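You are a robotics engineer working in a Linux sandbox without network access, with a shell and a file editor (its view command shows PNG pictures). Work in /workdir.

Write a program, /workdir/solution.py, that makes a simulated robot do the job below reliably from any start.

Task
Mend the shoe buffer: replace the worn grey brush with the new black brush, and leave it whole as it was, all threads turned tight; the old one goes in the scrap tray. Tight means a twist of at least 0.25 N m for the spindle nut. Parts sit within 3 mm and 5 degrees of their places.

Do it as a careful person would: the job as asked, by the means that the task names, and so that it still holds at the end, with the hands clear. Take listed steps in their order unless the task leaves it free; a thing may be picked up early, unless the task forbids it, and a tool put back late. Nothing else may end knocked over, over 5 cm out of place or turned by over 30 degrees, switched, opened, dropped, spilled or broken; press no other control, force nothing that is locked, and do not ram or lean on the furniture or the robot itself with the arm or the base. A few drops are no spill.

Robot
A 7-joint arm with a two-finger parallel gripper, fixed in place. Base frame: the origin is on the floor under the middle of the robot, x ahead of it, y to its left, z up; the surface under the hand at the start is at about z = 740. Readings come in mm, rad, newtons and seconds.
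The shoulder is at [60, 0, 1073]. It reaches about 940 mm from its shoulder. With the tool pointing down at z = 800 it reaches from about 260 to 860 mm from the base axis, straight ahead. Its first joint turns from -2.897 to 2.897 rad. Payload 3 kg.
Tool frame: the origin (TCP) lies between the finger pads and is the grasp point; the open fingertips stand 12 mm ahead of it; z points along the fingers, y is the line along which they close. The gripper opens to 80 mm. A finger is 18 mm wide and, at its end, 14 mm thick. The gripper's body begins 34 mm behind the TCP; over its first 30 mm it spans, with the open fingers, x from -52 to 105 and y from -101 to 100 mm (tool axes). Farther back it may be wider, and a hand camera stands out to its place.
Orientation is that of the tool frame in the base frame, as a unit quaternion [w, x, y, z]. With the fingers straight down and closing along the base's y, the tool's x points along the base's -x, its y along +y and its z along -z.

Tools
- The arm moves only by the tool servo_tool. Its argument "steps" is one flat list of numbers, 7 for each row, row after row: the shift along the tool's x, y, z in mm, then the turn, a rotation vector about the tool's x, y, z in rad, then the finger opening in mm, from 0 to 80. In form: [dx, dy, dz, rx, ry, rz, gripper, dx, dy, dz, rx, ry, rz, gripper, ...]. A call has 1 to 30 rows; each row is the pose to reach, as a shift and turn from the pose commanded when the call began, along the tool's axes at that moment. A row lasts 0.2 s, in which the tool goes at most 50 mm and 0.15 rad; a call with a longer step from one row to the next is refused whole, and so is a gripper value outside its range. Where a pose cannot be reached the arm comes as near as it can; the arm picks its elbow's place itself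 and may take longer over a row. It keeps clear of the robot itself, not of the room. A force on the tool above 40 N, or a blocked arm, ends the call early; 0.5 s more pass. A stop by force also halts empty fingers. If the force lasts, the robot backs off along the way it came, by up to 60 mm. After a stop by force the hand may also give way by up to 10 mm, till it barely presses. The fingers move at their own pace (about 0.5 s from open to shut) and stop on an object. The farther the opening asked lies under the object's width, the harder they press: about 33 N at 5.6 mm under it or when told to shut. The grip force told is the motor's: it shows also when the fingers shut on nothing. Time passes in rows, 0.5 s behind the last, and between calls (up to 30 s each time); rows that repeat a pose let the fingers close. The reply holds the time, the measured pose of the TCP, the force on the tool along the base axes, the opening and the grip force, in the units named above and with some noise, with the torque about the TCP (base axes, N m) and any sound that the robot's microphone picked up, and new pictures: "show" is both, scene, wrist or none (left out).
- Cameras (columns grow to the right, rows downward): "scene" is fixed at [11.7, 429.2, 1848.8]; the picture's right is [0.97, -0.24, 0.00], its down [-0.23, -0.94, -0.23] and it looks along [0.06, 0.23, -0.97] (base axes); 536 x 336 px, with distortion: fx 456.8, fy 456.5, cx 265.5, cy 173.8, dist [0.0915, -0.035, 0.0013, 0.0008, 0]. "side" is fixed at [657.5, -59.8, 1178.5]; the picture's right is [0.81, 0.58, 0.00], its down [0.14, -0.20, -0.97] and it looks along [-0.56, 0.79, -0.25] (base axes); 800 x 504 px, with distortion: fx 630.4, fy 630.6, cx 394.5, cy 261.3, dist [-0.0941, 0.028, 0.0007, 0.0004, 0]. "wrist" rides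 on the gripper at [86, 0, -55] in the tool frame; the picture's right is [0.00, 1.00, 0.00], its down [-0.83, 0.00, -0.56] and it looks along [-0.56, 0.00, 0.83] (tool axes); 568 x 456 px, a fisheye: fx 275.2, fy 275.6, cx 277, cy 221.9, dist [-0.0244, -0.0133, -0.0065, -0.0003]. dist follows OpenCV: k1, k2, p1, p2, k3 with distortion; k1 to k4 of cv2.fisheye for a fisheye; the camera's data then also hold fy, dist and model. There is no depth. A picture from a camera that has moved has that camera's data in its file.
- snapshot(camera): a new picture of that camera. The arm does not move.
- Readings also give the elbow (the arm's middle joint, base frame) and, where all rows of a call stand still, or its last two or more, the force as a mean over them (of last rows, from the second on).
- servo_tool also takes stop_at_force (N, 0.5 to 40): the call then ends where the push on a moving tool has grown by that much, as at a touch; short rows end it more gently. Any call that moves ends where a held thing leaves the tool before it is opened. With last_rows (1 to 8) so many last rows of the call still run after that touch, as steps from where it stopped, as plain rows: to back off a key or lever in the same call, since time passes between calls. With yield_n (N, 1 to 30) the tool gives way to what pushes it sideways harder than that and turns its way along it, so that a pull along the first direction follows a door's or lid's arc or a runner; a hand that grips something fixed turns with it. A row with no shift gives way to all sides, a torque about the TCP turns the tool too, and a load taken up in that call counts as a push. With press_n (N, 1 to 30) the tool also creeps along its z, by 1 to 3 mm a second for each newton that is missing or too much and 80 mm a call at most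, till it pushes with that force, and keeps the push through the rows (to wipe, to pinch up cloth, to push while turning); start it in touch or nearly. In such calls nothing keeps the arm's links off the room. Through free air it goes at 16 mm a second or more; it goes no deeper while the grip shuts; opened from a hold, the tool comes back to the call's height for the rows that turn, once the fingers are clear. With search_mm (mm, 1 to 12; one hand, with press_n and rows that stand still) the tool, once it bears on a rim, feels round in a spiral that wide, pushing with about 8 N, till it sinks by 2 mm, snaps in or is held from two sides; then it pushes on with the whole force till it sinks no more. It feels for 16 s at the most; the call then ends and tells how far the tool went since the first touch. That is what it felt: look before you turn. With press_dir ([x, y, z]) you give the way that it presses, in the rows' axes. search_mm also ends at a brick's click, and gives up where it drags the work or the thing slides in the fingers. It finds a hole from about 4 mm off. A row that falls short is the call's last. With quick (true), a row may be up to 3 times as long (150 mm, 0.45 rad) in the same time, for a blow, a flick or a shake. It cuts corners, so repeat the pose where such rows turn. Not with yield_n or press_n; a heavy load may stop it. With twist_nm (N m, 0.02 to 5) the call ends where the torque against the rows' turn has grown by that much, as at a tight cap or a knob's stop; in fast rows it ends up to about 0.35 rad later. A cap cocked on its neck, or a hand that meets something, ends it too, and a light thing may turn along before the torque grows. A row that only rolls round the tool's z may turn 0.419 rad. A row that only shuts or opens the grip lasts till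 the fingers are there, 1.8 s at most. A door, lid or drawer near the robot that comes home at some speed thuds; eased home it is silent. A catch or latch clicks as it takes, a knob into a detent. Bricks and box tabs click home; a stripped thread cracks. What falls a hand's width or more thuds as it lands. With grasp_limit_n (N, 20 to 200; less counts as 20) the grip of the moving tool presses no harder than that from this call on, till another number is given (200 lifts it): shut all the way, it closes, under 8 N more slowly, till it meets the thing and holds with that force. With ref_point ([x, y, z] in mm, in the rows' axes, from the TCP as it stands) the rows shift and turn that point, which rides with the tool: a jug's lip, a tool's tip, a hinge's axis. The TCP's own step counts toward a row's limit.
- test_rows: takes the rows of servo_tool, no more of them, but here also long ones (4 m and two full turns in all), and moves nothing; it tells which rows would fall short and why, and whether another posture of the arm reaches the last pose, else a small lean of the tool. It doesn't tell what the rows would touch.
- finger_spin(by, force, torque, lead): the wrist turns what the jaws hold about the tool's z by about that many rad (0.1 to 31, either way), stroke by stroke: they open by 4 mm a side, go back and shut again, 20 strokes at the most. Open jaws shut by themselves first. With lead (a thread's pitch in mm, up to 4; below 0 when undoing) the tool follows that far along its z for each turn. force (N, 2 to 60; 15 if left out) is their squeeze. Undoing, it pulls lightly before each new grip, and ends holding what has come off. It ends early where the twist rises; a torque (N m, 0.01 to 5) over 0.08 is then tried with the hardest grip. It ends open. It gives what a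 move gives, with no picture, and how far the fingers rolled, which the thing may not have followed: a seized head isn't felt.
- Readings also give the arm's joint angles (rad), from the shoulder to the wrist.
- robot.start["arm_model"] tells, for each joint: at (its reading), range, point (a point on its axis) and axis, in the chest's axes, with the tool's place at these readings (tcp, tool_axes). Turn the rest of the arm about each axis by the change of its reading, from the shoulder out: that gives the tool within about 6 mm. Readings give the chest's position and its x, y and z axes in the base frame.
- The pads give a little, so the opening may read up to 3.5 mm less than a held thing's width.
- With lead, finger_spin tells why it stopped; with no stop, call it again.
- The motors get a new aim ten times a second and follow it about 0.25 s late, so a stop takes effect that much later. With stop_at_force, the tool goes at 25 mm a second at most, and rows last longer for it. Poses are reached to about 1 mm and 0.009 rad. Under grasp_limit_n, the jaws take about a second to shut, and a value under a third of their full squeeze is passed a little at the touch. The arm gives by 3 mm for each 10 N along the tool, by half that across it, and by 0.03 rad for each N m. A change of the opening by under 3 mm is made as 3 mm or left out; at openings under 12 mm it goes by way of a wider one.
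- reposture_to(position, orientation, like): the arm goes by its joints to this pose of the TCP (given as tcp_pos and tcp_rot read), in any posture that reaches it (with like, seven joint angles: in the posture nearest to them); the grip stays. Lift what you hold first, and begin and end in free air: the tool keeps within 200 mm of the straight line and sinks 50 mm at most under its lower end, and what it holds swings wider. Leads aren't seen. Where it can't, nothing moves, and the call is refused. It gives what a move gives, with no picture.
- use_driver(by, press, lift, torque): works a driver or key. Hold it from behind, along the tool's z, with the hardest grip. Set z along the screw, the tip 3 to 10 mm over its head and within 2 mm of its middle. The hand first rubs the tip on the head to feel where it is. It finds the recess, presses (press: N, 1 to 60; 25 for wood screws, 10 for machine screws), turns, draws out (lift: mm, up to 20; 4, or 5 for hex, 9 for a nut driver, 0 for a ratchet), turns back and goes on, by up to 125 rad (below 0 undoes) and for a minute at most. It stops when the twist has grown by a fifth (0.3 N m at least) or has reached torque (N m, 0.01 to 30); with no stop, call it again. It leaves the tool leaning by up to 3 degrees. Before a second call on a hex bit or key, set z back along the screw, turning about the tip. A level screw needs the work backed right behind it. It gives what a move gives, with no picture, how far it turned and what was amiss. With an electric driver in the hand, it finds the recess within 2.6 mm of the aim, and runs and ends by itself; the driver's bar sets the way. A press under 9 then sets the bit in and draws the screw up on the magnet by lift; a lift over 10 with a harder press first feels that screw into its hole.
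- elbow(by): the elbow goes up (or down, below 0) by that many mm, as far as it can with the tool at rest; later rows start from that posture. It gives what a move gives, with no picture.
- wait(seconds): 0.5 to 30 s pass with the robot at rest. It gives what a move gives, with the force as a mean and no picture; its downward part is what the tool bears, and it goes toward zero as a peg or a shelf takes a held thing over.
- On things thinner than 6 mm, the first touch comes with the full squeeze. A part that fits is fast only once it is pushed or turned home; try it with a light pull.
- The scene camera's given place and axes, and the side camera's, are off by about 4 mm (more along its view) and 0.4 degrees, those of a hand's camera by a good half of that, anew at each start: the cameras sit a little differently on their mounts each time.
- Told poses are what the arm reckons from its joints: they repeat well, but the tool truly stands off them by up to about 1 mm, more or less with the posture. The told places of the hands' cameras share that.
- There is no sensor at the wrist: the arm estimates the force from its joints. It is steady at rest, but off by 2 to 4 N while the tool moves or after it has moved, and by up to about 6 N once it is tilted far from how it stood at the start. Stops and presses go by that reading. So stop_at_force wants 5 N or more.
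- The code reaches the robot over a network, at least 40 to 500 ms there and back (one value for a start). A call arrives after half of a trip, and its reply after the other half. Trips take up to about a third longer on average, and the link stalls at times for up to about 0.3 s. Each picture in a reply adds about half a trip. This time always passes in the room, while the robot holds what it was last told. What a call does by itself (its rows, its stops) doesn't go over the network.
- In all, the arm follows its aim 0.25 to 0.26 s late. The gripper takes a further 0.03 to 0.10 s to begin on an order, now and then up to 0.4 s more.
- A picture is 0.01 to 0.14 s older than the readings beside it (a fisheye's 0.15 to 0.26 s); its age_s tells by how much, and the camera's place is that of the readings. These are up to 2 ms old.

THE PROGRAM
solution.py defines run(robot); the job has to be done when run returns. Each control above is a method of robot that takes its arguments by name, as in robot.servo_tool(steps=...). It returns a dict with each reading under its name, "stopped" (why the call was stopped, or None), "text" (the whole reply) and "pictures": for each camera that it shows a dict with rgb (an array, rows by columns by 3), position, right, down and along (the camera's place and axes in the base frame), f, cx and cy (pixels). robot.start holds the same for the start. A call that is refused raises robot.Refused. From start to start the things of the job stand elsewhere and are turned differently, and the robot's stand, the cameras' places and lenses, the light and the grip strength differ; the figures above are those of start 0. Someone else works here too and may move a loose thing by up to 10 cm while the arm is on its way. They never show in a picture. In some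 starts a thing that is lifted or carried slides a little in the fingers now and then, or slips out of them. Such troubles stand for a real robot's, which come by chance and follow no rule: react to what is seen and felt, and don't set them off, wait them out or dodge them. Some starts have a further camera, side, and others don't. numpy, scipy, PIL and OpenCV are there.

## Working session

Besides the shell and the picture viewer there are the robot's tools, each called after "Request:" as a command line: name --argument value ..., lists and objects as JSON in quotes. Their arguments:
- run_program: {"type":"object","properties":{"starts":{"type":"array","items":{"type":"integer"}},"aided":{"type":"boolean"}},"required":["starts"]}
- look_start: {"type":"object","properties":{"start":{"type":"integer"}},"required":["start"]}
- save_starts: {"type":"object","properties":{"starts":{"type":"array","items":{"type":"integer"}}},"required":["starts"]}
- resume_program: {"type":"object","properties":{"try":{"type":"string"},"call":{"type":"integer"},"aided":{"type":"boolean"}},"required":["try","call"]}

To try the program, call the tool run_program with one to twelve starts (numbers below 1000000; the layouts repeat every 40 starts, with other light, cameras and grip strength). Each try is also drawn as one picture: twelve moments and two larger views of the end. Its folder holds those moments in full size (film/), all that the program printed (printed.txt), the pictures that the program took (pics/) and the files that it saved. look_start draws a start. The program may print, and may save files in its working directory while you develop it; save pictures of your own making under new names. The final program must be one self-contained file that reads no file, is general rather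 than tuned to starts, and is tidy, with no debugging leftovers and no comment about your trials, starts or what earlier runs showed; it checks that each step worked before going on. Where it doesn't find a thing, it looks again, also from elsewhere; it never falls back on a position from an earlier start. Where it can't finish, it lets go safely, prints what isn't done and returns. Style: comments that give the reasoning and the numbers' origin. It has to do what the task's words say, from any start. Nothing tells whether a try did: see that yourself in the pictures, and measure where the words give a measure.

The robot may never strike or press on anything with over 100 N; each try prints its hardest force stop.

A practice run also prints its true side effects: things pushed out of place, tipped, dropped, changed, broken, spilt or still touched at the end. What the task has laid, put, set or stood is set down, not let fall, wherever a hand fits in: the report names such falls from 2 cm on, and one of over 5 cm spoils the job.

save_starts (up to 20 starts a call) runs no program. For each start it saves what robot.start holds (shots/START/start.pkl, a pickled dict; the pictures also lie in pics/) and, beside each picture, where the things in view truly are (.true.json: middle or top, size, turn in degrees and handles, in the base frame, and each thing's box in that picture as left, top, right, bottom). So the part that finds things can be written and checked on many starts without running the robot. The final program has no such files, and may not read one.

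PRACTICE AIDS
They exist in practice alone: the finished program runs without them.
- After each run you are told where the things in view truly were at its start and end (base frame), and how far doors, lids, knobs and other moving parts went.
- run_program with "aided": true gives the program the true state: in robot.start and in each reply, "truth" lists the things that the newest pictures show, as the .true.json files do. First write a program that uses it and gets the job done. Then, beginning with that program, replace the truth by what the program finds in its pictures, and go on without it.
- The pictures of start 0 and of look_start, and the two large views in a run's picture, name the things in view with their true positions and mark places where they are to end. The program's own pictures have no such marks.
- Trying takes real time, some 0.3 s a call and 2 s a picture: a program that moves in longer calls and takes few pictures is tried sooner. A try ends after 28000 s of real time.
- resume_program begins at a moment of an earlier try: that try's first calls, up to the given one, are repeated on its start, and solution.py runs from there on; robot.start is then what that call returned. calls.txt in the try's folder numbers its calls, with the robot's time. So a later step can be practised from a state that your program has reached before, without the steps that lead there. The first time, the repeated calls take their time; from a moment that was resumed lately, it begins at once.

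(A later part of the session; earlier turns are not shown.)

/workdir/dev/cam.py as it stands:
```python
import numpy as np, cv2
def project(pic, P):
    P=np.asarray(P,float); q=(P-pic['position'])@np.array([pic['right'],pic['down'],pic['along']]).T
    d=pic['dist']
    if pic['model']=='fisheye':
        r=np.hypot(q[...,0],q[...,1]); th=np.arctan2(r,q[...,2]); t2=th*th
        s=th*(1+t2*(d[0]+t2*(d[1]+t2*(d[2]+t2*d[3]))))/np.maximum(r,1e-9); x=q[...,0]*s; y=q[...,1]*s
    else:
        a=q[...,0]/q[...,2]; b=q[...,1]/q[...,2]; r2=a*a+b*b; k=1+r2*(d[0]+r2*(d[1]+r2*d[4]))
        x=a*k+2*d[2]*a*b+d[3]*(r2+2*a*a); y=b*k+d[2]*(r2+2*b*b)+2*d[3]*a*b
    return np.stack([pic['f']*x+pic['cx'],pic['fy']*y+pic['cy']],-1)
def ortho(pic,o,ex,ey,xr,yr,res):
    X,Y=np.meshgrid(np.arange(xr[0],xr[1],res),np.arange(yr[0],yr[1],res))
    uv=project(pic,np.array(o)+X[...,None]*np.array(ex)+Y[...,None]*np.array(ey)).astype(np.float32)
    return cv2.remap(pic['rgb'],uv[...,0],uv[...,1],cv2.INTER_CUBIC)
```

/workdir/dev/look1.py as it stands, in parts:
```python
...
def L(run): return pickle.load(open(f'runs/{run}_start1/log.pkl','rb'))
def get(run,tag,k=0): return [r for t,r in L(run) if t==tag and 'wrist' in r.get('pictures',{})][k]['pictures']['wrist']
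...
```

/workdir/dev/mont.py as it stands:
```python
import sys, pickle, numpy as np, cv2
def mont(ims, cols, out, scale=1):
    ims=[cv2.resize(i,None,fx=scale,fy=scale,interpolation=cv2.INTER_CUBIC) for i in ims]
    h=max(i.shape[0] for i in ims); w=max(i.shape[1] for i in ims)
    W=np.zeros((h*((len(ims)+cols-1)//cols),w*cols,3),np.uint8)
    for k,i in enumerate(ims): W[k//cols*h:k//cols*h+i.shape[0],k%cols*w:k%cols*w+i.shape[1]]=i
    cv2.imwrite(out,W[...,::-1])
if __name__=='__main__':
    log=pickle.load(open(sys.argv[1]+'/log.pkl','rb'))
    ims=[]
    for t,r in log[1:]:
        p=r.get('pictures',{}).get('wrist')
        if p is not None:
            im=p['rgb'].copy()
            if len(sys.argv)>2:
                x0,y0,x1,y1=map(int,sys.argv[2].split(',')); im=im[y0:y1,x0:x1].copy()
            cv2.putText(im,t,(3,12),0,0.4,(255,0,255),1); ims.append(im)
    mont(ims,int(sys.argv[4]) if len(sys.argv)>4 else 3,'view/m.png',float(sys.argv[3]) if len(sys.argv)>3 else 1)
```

View /workdir/start0/pics/000_scene.png

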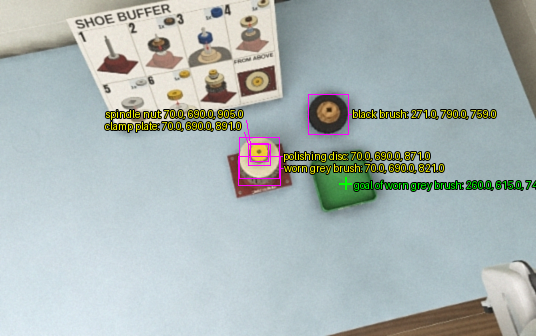

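View /workdir/start0/pics/000_side.png

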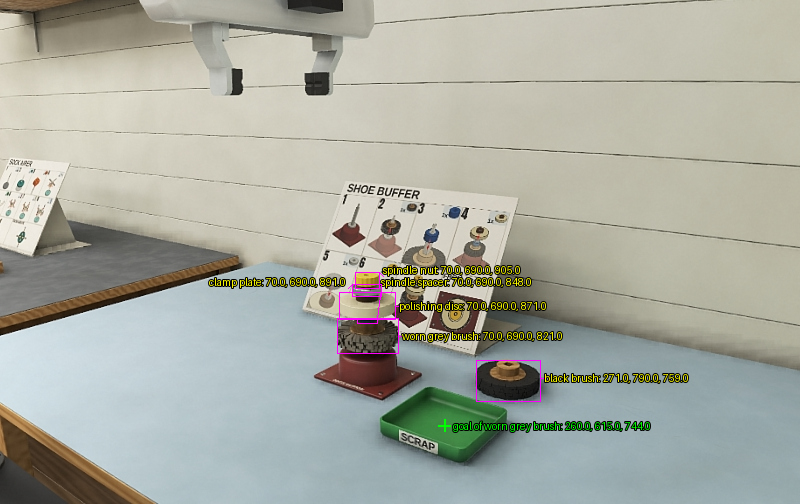

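View /workdir/start0/pics/000_wrist.png

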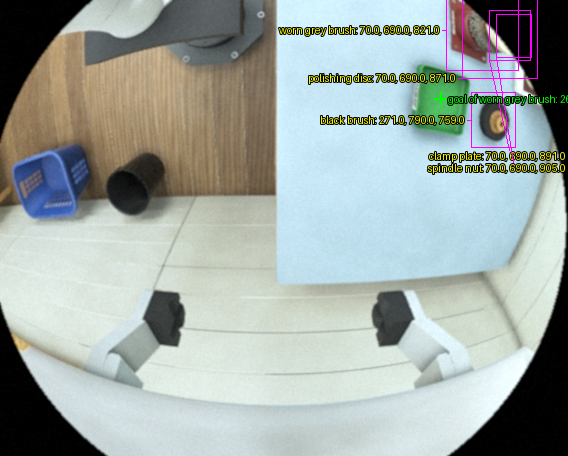

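```bash
cd /workdir; python -c "
import sys; sys.path.insert(0,'dev')
from look1 import *
for run in ('003','006','008','009','010','011'):
    print(run,[(t) for t,r in L(run) if 'wrist' in r.get('pictures',{})])
ims=[]
for run,t in (('003','over'),('003','at'),('003','grip'),('006','off nut'),('006','over plate'),('006','lift plate'),('006','over disc'),('006','lift disc'),('006','over spacer')):
    im=get(run,t)['rgb'].copy(); cv2.putText(im,t,(3,12),0,0.5,(255,0,255),1); ims.append(im)
mont(ims,3,'view/m.png',1)
ims=[]
for run,t,k in (('006','spindle',0),('008','tilted',0),('008','at spacer',0),('008','lift spacer',0),('008','off',0),('008','over',0),('008','at brush',0),('008','lift brush',0),('006','off disc',0)):
    im=get(run,t,k)['rgb'].copy(); cv2.putText(im,t,(3,12),0,0.5,(255,0,255),1); ims.append(im)
mont(ims,3,'view/m2.png',1)
"; cat dev/e5.py dev/e8.py
```

```text
003 ['start', 'over', 'over2', 'over3', 'at', 'grip', 'after spin', 'after spin2']
006 ['start', 'lift nut', 'turn', 'turn', 'above nut', 'open nut', 'off nut', 'over plate', 'at plate', 'grip plate', 'lift plate', 'above plate', 'open plate', 'off plate', 'over disc', 'at disc', 'grip disc', 'lift disc', 'above disc', 'open disc', 'off disc', 'over spacer', 'at spacer', 'grip spacer', 'lift spacer', 'above spacer', 'open spacer', 'off spacer', 'over grey', 'at grey', 'grip grey', 'lift grey', 'above grey', 'open grey', 'off grey', 'spindle', 'spindle', 'spindle', 'spindle', 'spindle', 'spindle']
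008 ['tilted', 'tilted', 'at spacer', 'grip spacer', 'lift spacer', 'above', 'open', 'off', 'over', 'tilted', 'at brush', 'grip brush', 'lift brush', 'lift brush']
009 ['search', 'search', 'search', 'search', 'search', 'search', 'search', 'search', 'search', 'search']
010 ['start', 'undo 0', 'undo 1', 'undo 2', 'undo 3', 'undo 4', 'undo 5', 'undo 6', 'undo 7', 'undo 8', 'lift', 'down', 'do 0', 'do 1', 'do 2']
011 ['lift', 'down', 'search', 'after spin', 'after spin', 'after spin', 'after spin']
TH = np.radians(45)
def tl(a, p, psi, **kw):
    psi = np.radians(psi); u = np.array([np.cos(psi), np.sin(psi)])
    return a.move([p[0]-2*u[0], p[1]-2*u[1], p[2]], psi+np.pi, TH*u, **kw)
def run(robot):
    a = Arm(robot); a.grip = 60
    S = np.array([640., 230.])
    try:
        a.move([*S, 1000], 0, tag='up')
        r = robot.test_rows(steps=[0,0,100,0,0,0,60, -400,0,100,0,0,0,60]); print(r)
        a.move([*S, 1000], np.radians(170), tag='wound'); print(a.r['joint angles'], a.r['elbow'])
        tl(a, [*S, 960], -10, tag='tilted', show='wrist'); print(a.r['joint angles'], a.r['elbow'])
        tl(a, [*S, 900], -10, tag='tilted', show='wrist', step=15); print(a.r['joint angles'], a.r['elbow'])
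        tl(a, [*S, 856.5], -10, tag='at spacer', show='wrist', step=5, stop_at_force=8); print(a.r['joint angles'], a.r['elbow'])
        a.fingers(0, tag='grip spacer', show='wrist'); tr(a, 'spacer')
        tl(a, [*S, 945], -10, tag='lift spacer', show='wrist', step=5, stop_at_force=12); tr(a, 'spacer')
        P = (690, 440)
        tl(a, [*P, 945], -10); tl(a, [*P, 768], -10, tag='above', show='wrist'); print(a.r['joint angles'], a.r['elbow'])
        tl(a, [*P, 750], -10, tag='down', step=2, stop_at_force=6)
        a.fingers(60, tag='open', show='wrist'); tr(a, 'spacer')
        tl(a, [*P, 800], -10, tag='off', show='wrist'); tl(a, [*P, 960], -10)
        tl(a, [*S, 960], -10, tag='over', show='wrist')
        tl(a, [*S, 900], -10, tag='tilted', show='wrist', step=15)
        tl(a, [*S, 842], -10, tag='at brush', show='wrist', step=5, stop_at_force=8); print(a.r['joint angles'], a.r['elbow'])
        a.snap('side', 'side')
        a.fingers(0, tag='grip brush', show='wrist'); tr(a, 'grey')
        tl(a, [*S, 968], -10, tag='lift brush', show='wrist', step=5, stop_at_force=12); tr(a, 'grey')
        a.snap('side', 'side')
    finally:
        a.save()
def extra(a): print('     ', a.r['joint angles'], a.r['text'].split('chest axes')[1].split('\n',1)[1:])
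def run(robot):
    a = Arm(robot); a.grip = 0
    S = np.array([640., 230.]); az = np.arctan2(S[1], S[0]-60)
    try:
        a.move([*S, 945], step=5, tag='lift', show='wrist'); tr(a, 'nut')
        a.move([*S, 945], az+0.8, tag='ready'); extra(a)
        a.move([S[0]+0.7, S[1]+0.7, 931], step=5, tag='ready')
        a.move([S[0]+0.7, S[1]+0.7, 910], step=2, stop_at_force=6, tag='down', show='wrist'); tr(a, 'nut')
        if a.p[2] > 922:
            a.take(robot.servo_tool(steps=[0,0,0,0,0,0,0]*3, press_n=8, search_mm=3, show='wrist'), 'search'); a.say('  search'); extra(a); tr(a, 'nut')
        for k in range(8):
            r = a.take(robot.finger_spin(by=6.28 if k < 2 else 31, force=20, lead=1.25, torque=0.5), 'spin'); a.say('spin'); extra(a)
            a.snap('after spin'); tr(a, 'nut')
            if r['stopped']: break
    finally:
        a.save()
```

View /workdir/view/m.png

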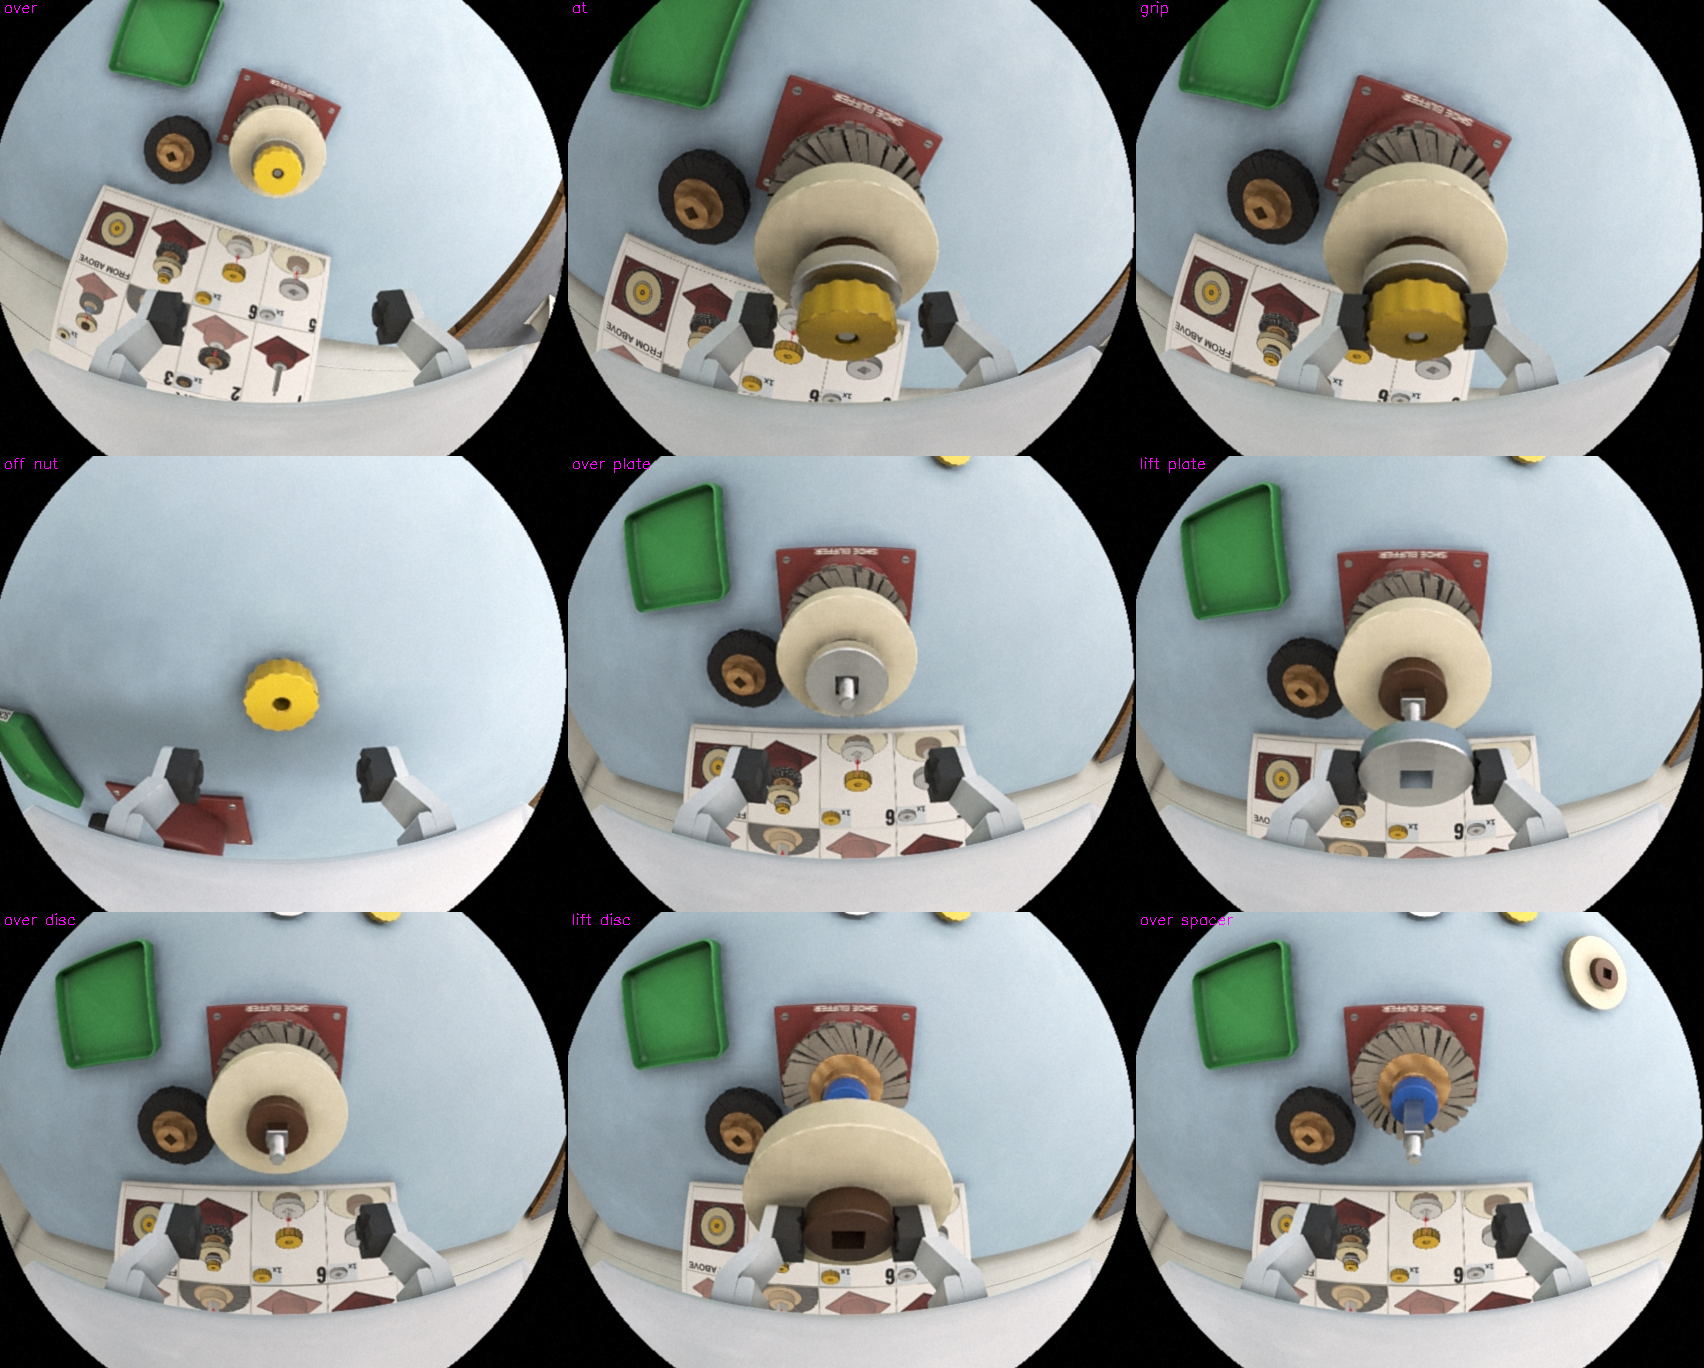

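View /workdir/view/m2.png

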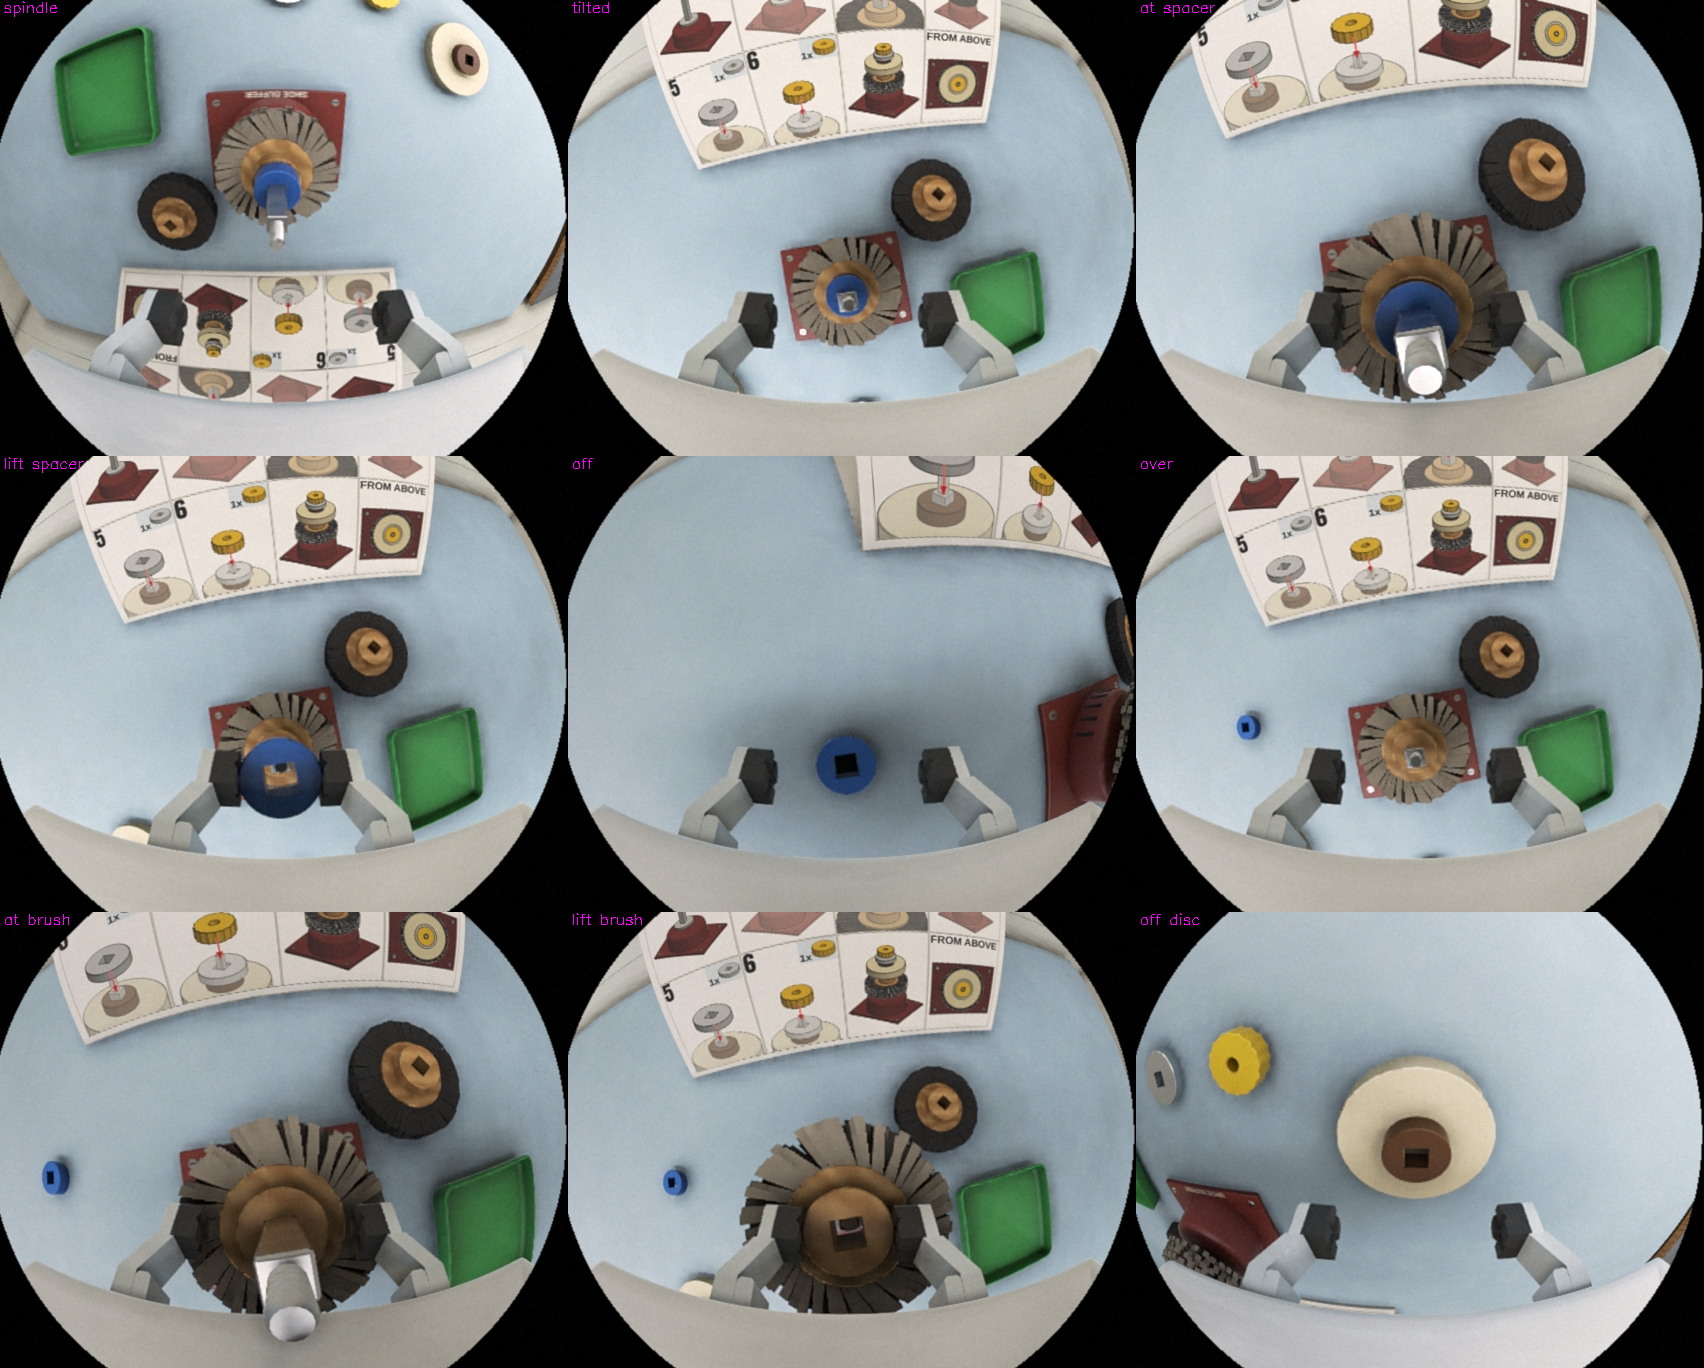

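```bash
cd /workdir; python -c "
import sys; sys.path.insert(0,'dev')
from look1 import *
ims=[]
for run,t,k,c in (('003','over',0,(277,160)),('003','at',0,(277,290)),('006','lift nut',0,(277,310)),('006','off nut',0,(280,240)),('006','off plate',0,(280,240)),('006','lift plate',0,(277,310)),('006','at plate',0,(277,310)),('006','lift disc',0,(277,300)),('006','off disc',0,(277,230)),('008','lift spacer',0,(277,320)),('008','lift brush',0,(277,310)),('008','at brush',0,(550-0-0,0))):
    if t=='at brush': c=(404,165)
    im=get(run,t,k)['rgb'][c[1]-70:c[1]+70,c[0]-70:c[0]+70]; ims.append(im)
mont(ims,4,'view/m.png',3.2)
"; cat runs/003_start1/printed.txt | cut -c1-400 | head -60; cat runs/011_start1/printed.txt | cut -c1-300; cat dev/e1.py
```

```text
{'black brush': {'name': 'black brush', 'centre': [722.0, 110.0, 759.0], 'size': [100.0, 100.0, 38.0], 'yaw': 127.0, 'tilt': 0, 'foot_top_z': [740.0, 778.0]}, 'polishing disc': {'name': 'polishing disc', 'centre': [640.0, 230.0, 871.0], 'size': [88.0, 88.0, 30.0], 'yaw': -90.0, 'tilt': 0, 'foot_top_z': [856.0, 886.0]}, 'clamp plate': {'name': 'clamp plate', 'centre': [640.0, 230.0, 891.0], 'size':
over t 3.0 p [ 639.9  229.5 1049.9] yaw 21.6 z [0. 0.] F [0.5, 0.6, -0.1] M [0.09, 0.05, -0.22] w 80.0 0.1 None
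clock: 3.0
tcp_pos: [639.9, 229.5, 1049.9]
tcp_rot: [0.0, -0.187, 0.982, 0.0]
contact_force: [0.5, 0.6, -0.1]
moment: [0.09, 0.05, -0.22]
gripper_width: 80.0
gripper_force: 0.1
joint angles: [0.164, 0.251, 0.232, 1.801, -0.065, 1.096, 0.042]
elbow: [211.1, 44.1, 1359.0]
joints allow a turn about the tool's z of: [2.094, -4.189]
chest position: [-0.1, 0.1, 1073.1]
chest axes: [[1.0, 0.0001, 0.0], [-0.0001, 1.0, -0.0001], [0.0, 0.0001, 1.0]]
over2 t 4.4 p [640.3 230.5 959.6] yaw 21.6 z [0. 0.] F [0.8, -0.6, 0.9] M [0.14, 0.11, 0.15] w 80.0 0.1 None
over2b t 5.5 p [640.4 229.2 960.8] yaw 21.6 z [0. 0.] F [0.6, -1.2, 0.0] M [0.15, 0.15, 0.05] w 80.0 0.0 None
over3 t 6.5 p [639.7 230.5 934.5] yaw 21.6 z [0. 0.] F [0.7, -0.7, 0.5] M [0.23, 0.26, 0.04] w 80.0 0.1 None
at t 7.9 p [639.6 229.6 909.8] yaw 22.0 z [0. 0.] F [0.6, -0.8, 1.0] M [0.13, 0.15, 0.18] w 60.1 0.1 None
grip t 9.7 p [640.  228.9 910. ] yaw 21.9 z [ 0. -2.] F [-0.1, -3.8, 0.9] M [0.09, 0.2, 0.17] w 36.9 31.9 None
clock: 20.0
tcp_pos: [641.6, 229.5, 910.5]
tcp_rot: [-0.001, 0.993, 0.121, -0.001]
contact_force: [0.9, -0.8, 0.3]
mean force: [0.92, -0.68, 0.28]
moment: [0.31, 0.1, 0.03]
gripper_width: 56.9
gripper_force: 0.0
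joint angles: [-0.271, 0.541, 0.703, 1.904, -0.449, 0.86, -2.721]
elbow: [282.9, -7.0, 1311.1]
chest position: [-0.2, -0.0, 1073.1]
chest axes: [[1.0, 0.0, 0.0], [0.0, 1.0, 0.0], [0.0, 0.0, 1.0]]
fingers rolled: -3.002
strokes: 2
['stopped', 'text', 'clock', 'tcp_pos', 'tcp_rot', 'contact_force', 'mean force', 'moment', 'gripper_width', 'gripper_force', 'joint angles', 'elbow', 'chest position', 'chest axes', 'fingers rolled', 'strokes', 'truth', 'pictures']
[{'name': 'spindle nut', 'centre': [640.0, 230.0, 905.0], 'size': [38.0, 38.0, 18.0], 'yaw': 82.0, 'tilt': 0, 'foot_top_z': [896.0, 914.0]}]
clock: 82.1
tcp_pos: [640.3, 229.2, 913.8]
tcp_rot: [0.003, 0.847, 0.531, 0.003]
contact_force: [-0.2, 0.0, 0.6]
mean force: [-0.25, 0.05, 0.63]
moment: [0.07, -0.11, 0.27]
gripper_width: 56.8
gripper_force: 0.0
joint angles: [-0.372, 0.581, 0.822, 1.904, -0.548, 0.888, -3.536]
elbow: [286.9, -23.9, 1306.0]
chest position: [-0.2, -0.0, 1073.1]
chest axes: [[1.0, 0.0, 0.0], [0.0, 1.0, 0.0], [0.0, 0.0, 1.0]]
fingers rolled: -13.439
strokes: 5
[{'name': 'spindle nut', 'centre': [640.0, 230.0, 908.0], 'size': [38.0, 38.0, 18.0], 'yaw': 134.0, 'tilt': 0, 'foot_top_z': [899.0, 917.0]}]
lift t 80.4 p [637.4 230.1 944.6] yaw 200.3 z [ 0. -2.] F [0.2, -0.5, -0.4] M [0.15, 0.08, 0.04] w 36.3 32.1 
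   truth [([635.0, 230.0, 940.0], -175.0, 1)]
ready t 84.6 p [640.5 229.6 944.5] yaw 67.6 z [-1.  2.] F [0.8, 0.3, -0.9] M [0.17, 0.2, 0.19] w 36.3 31.8 
      [-0.339, 0.503, 0.789, 1.894, -0.438, 0.927, -0.522] []
ready t 86.0 p [640.5 230.6 931. ] yaw 67.6 z [-1.  2.] F [0.3, 0.1, 0.4] M [-0.01, 0.18, 0.04] w 36.3 32.0 
down t 87.7 p [640.3 230.9 925.6] yaw 67.6 z [-1.  2.] F [1.4, -0.1, 1.4] M [0.21, 0.22, 0.33] w 36.3 31.8 stopped in row 6: the force on the tool 
   truth [([640.0, 233.0, 921.0], 53.0, 1)]
  search t 91.8 p [640.2 227.7 917. ] yaw 67.6 z [-1.  4.] F [0.5, -0.1, 1.1] M [0.01, 0.01, -0.03] w 36.3 32.0 stopped in row 3: it sank and bears agai
      [-0.314, 0.541, 0.75, 1.909, -0.471, 0.876, -0.504] ['stopped in row 3: it sank and bears again, or is held from two sides; the commanded pose is now the measured one']
   truth [([640.0, 230.0, 912.0], 53.0, 0)]
spin t 120.2 p [640.6 229.4 915.5] yaw 67.2 z [-1.  2.] F [0.5, 0.2, -0.5] M [0.09, 0.1, 0.01] w 55.5 0.2 
      [-0.127, 0.476, 0.543, 1.913, -0.321, 0.838, -0.588] ['fingers rolled: 6.283\nstrokes: 4']
   truth [([640.0, 230.0, 911.0], 52.0, 0)]
spin t 149.8 p [640.9 229.1 914.3] yaw 67.2 z [ 1. 13.] F [0.5, 0.0, 0.5] M [0.22, 0.27, 0.29] w 55.5 0.2 
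      [-0.028, 0.452, 0.429, 1.923, -0.236, 0.812, -0.646] ['fingers rolled: 6.283\nstrokes: 4']
   truth [([640.0, 230.0, 910.0], 52.0, 0)]
spin t 215.0 p [640.8 229.6 910.5] yaw -83.2 z [-3. 11.] F [0.3, 0.1, -0.4] M [0.08, -0.09, 0.13] w 55.5 0.2 
      [0.478, 0.424, -0.11, 1.925, 0.079, 0.794, 1.775] ['fingers rolled: 18.326\nstrokes: 7']
   truth [([640.0, 230.0, 906.0], 82.0, 0)]
spin t 263.2 p [641.2 229.4 909. ] yaw 37.1 z [11. 10.] F [0.7, 0.4, -0.2] M [0.09, 0.17, 0.01] w 55.9 0.1 the twist at the wrist rose to the torqu
      [0.183, 0.428, 0.202, 1.937, -0.112, 0.773, -0.199] ['fingers rolled: 8.273\nstrokes: 5\nstopped: the twist at the wrist rose to the torque asked for']
   truth [([640.0, 230.0, 905.0], -4.0, 0)]
def run(robot):
    a = Arm(robot)
    T = {t['name']: t for t in robot.start['truth']} if isinstance(robot.start['truth'], list) else robot.start['truth']
    print(T)
    n = np.array(T['spindle nut']['centre']); b = np.array(T['black brush']['centre'])
    yaw = np.arctan2(n[1], n[0]-60)
    try:
        a.move([n[0], n[1], 1050], down(yaw), tag='over', show='wrist')
        print(a.r['text'])
        a.move([n[0], n[1], 960], down(yaw), tag='over2', show='wrist')
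        a.move([n[0], n[1], 960], down(yaw), tag='over2b')
        a.move([n[0], n[1], 935], down(yaw), tag='over3', show='wrist')
        a.move([n[0], n[1], 910], down(yaw), grip=60, tag='at', show='wrist', step=10)
        a.move(grip=0, hold=4, tag='grip', show='wrist')
        r = a.take(robot.finger_spin(by=-3.0, force=30, torque=1.5, lead=-2.0), 'spin'); print(r['text']); print([k for k in r])
        a.snap('after spin')
        print([t for t in a.log[-1][1].get('truth', []) if 'nut' in t['name']])
        r = a.take(robot.finger_spin(by=-31.0, force=30, lead=-2.0), 'spin'); print(r['text'])
        a.snap('after spin2')
        print([t for t in a.log[-1][1].get('truth', []) if 'nut' in t['name']])
    finally:
        a.save()
```

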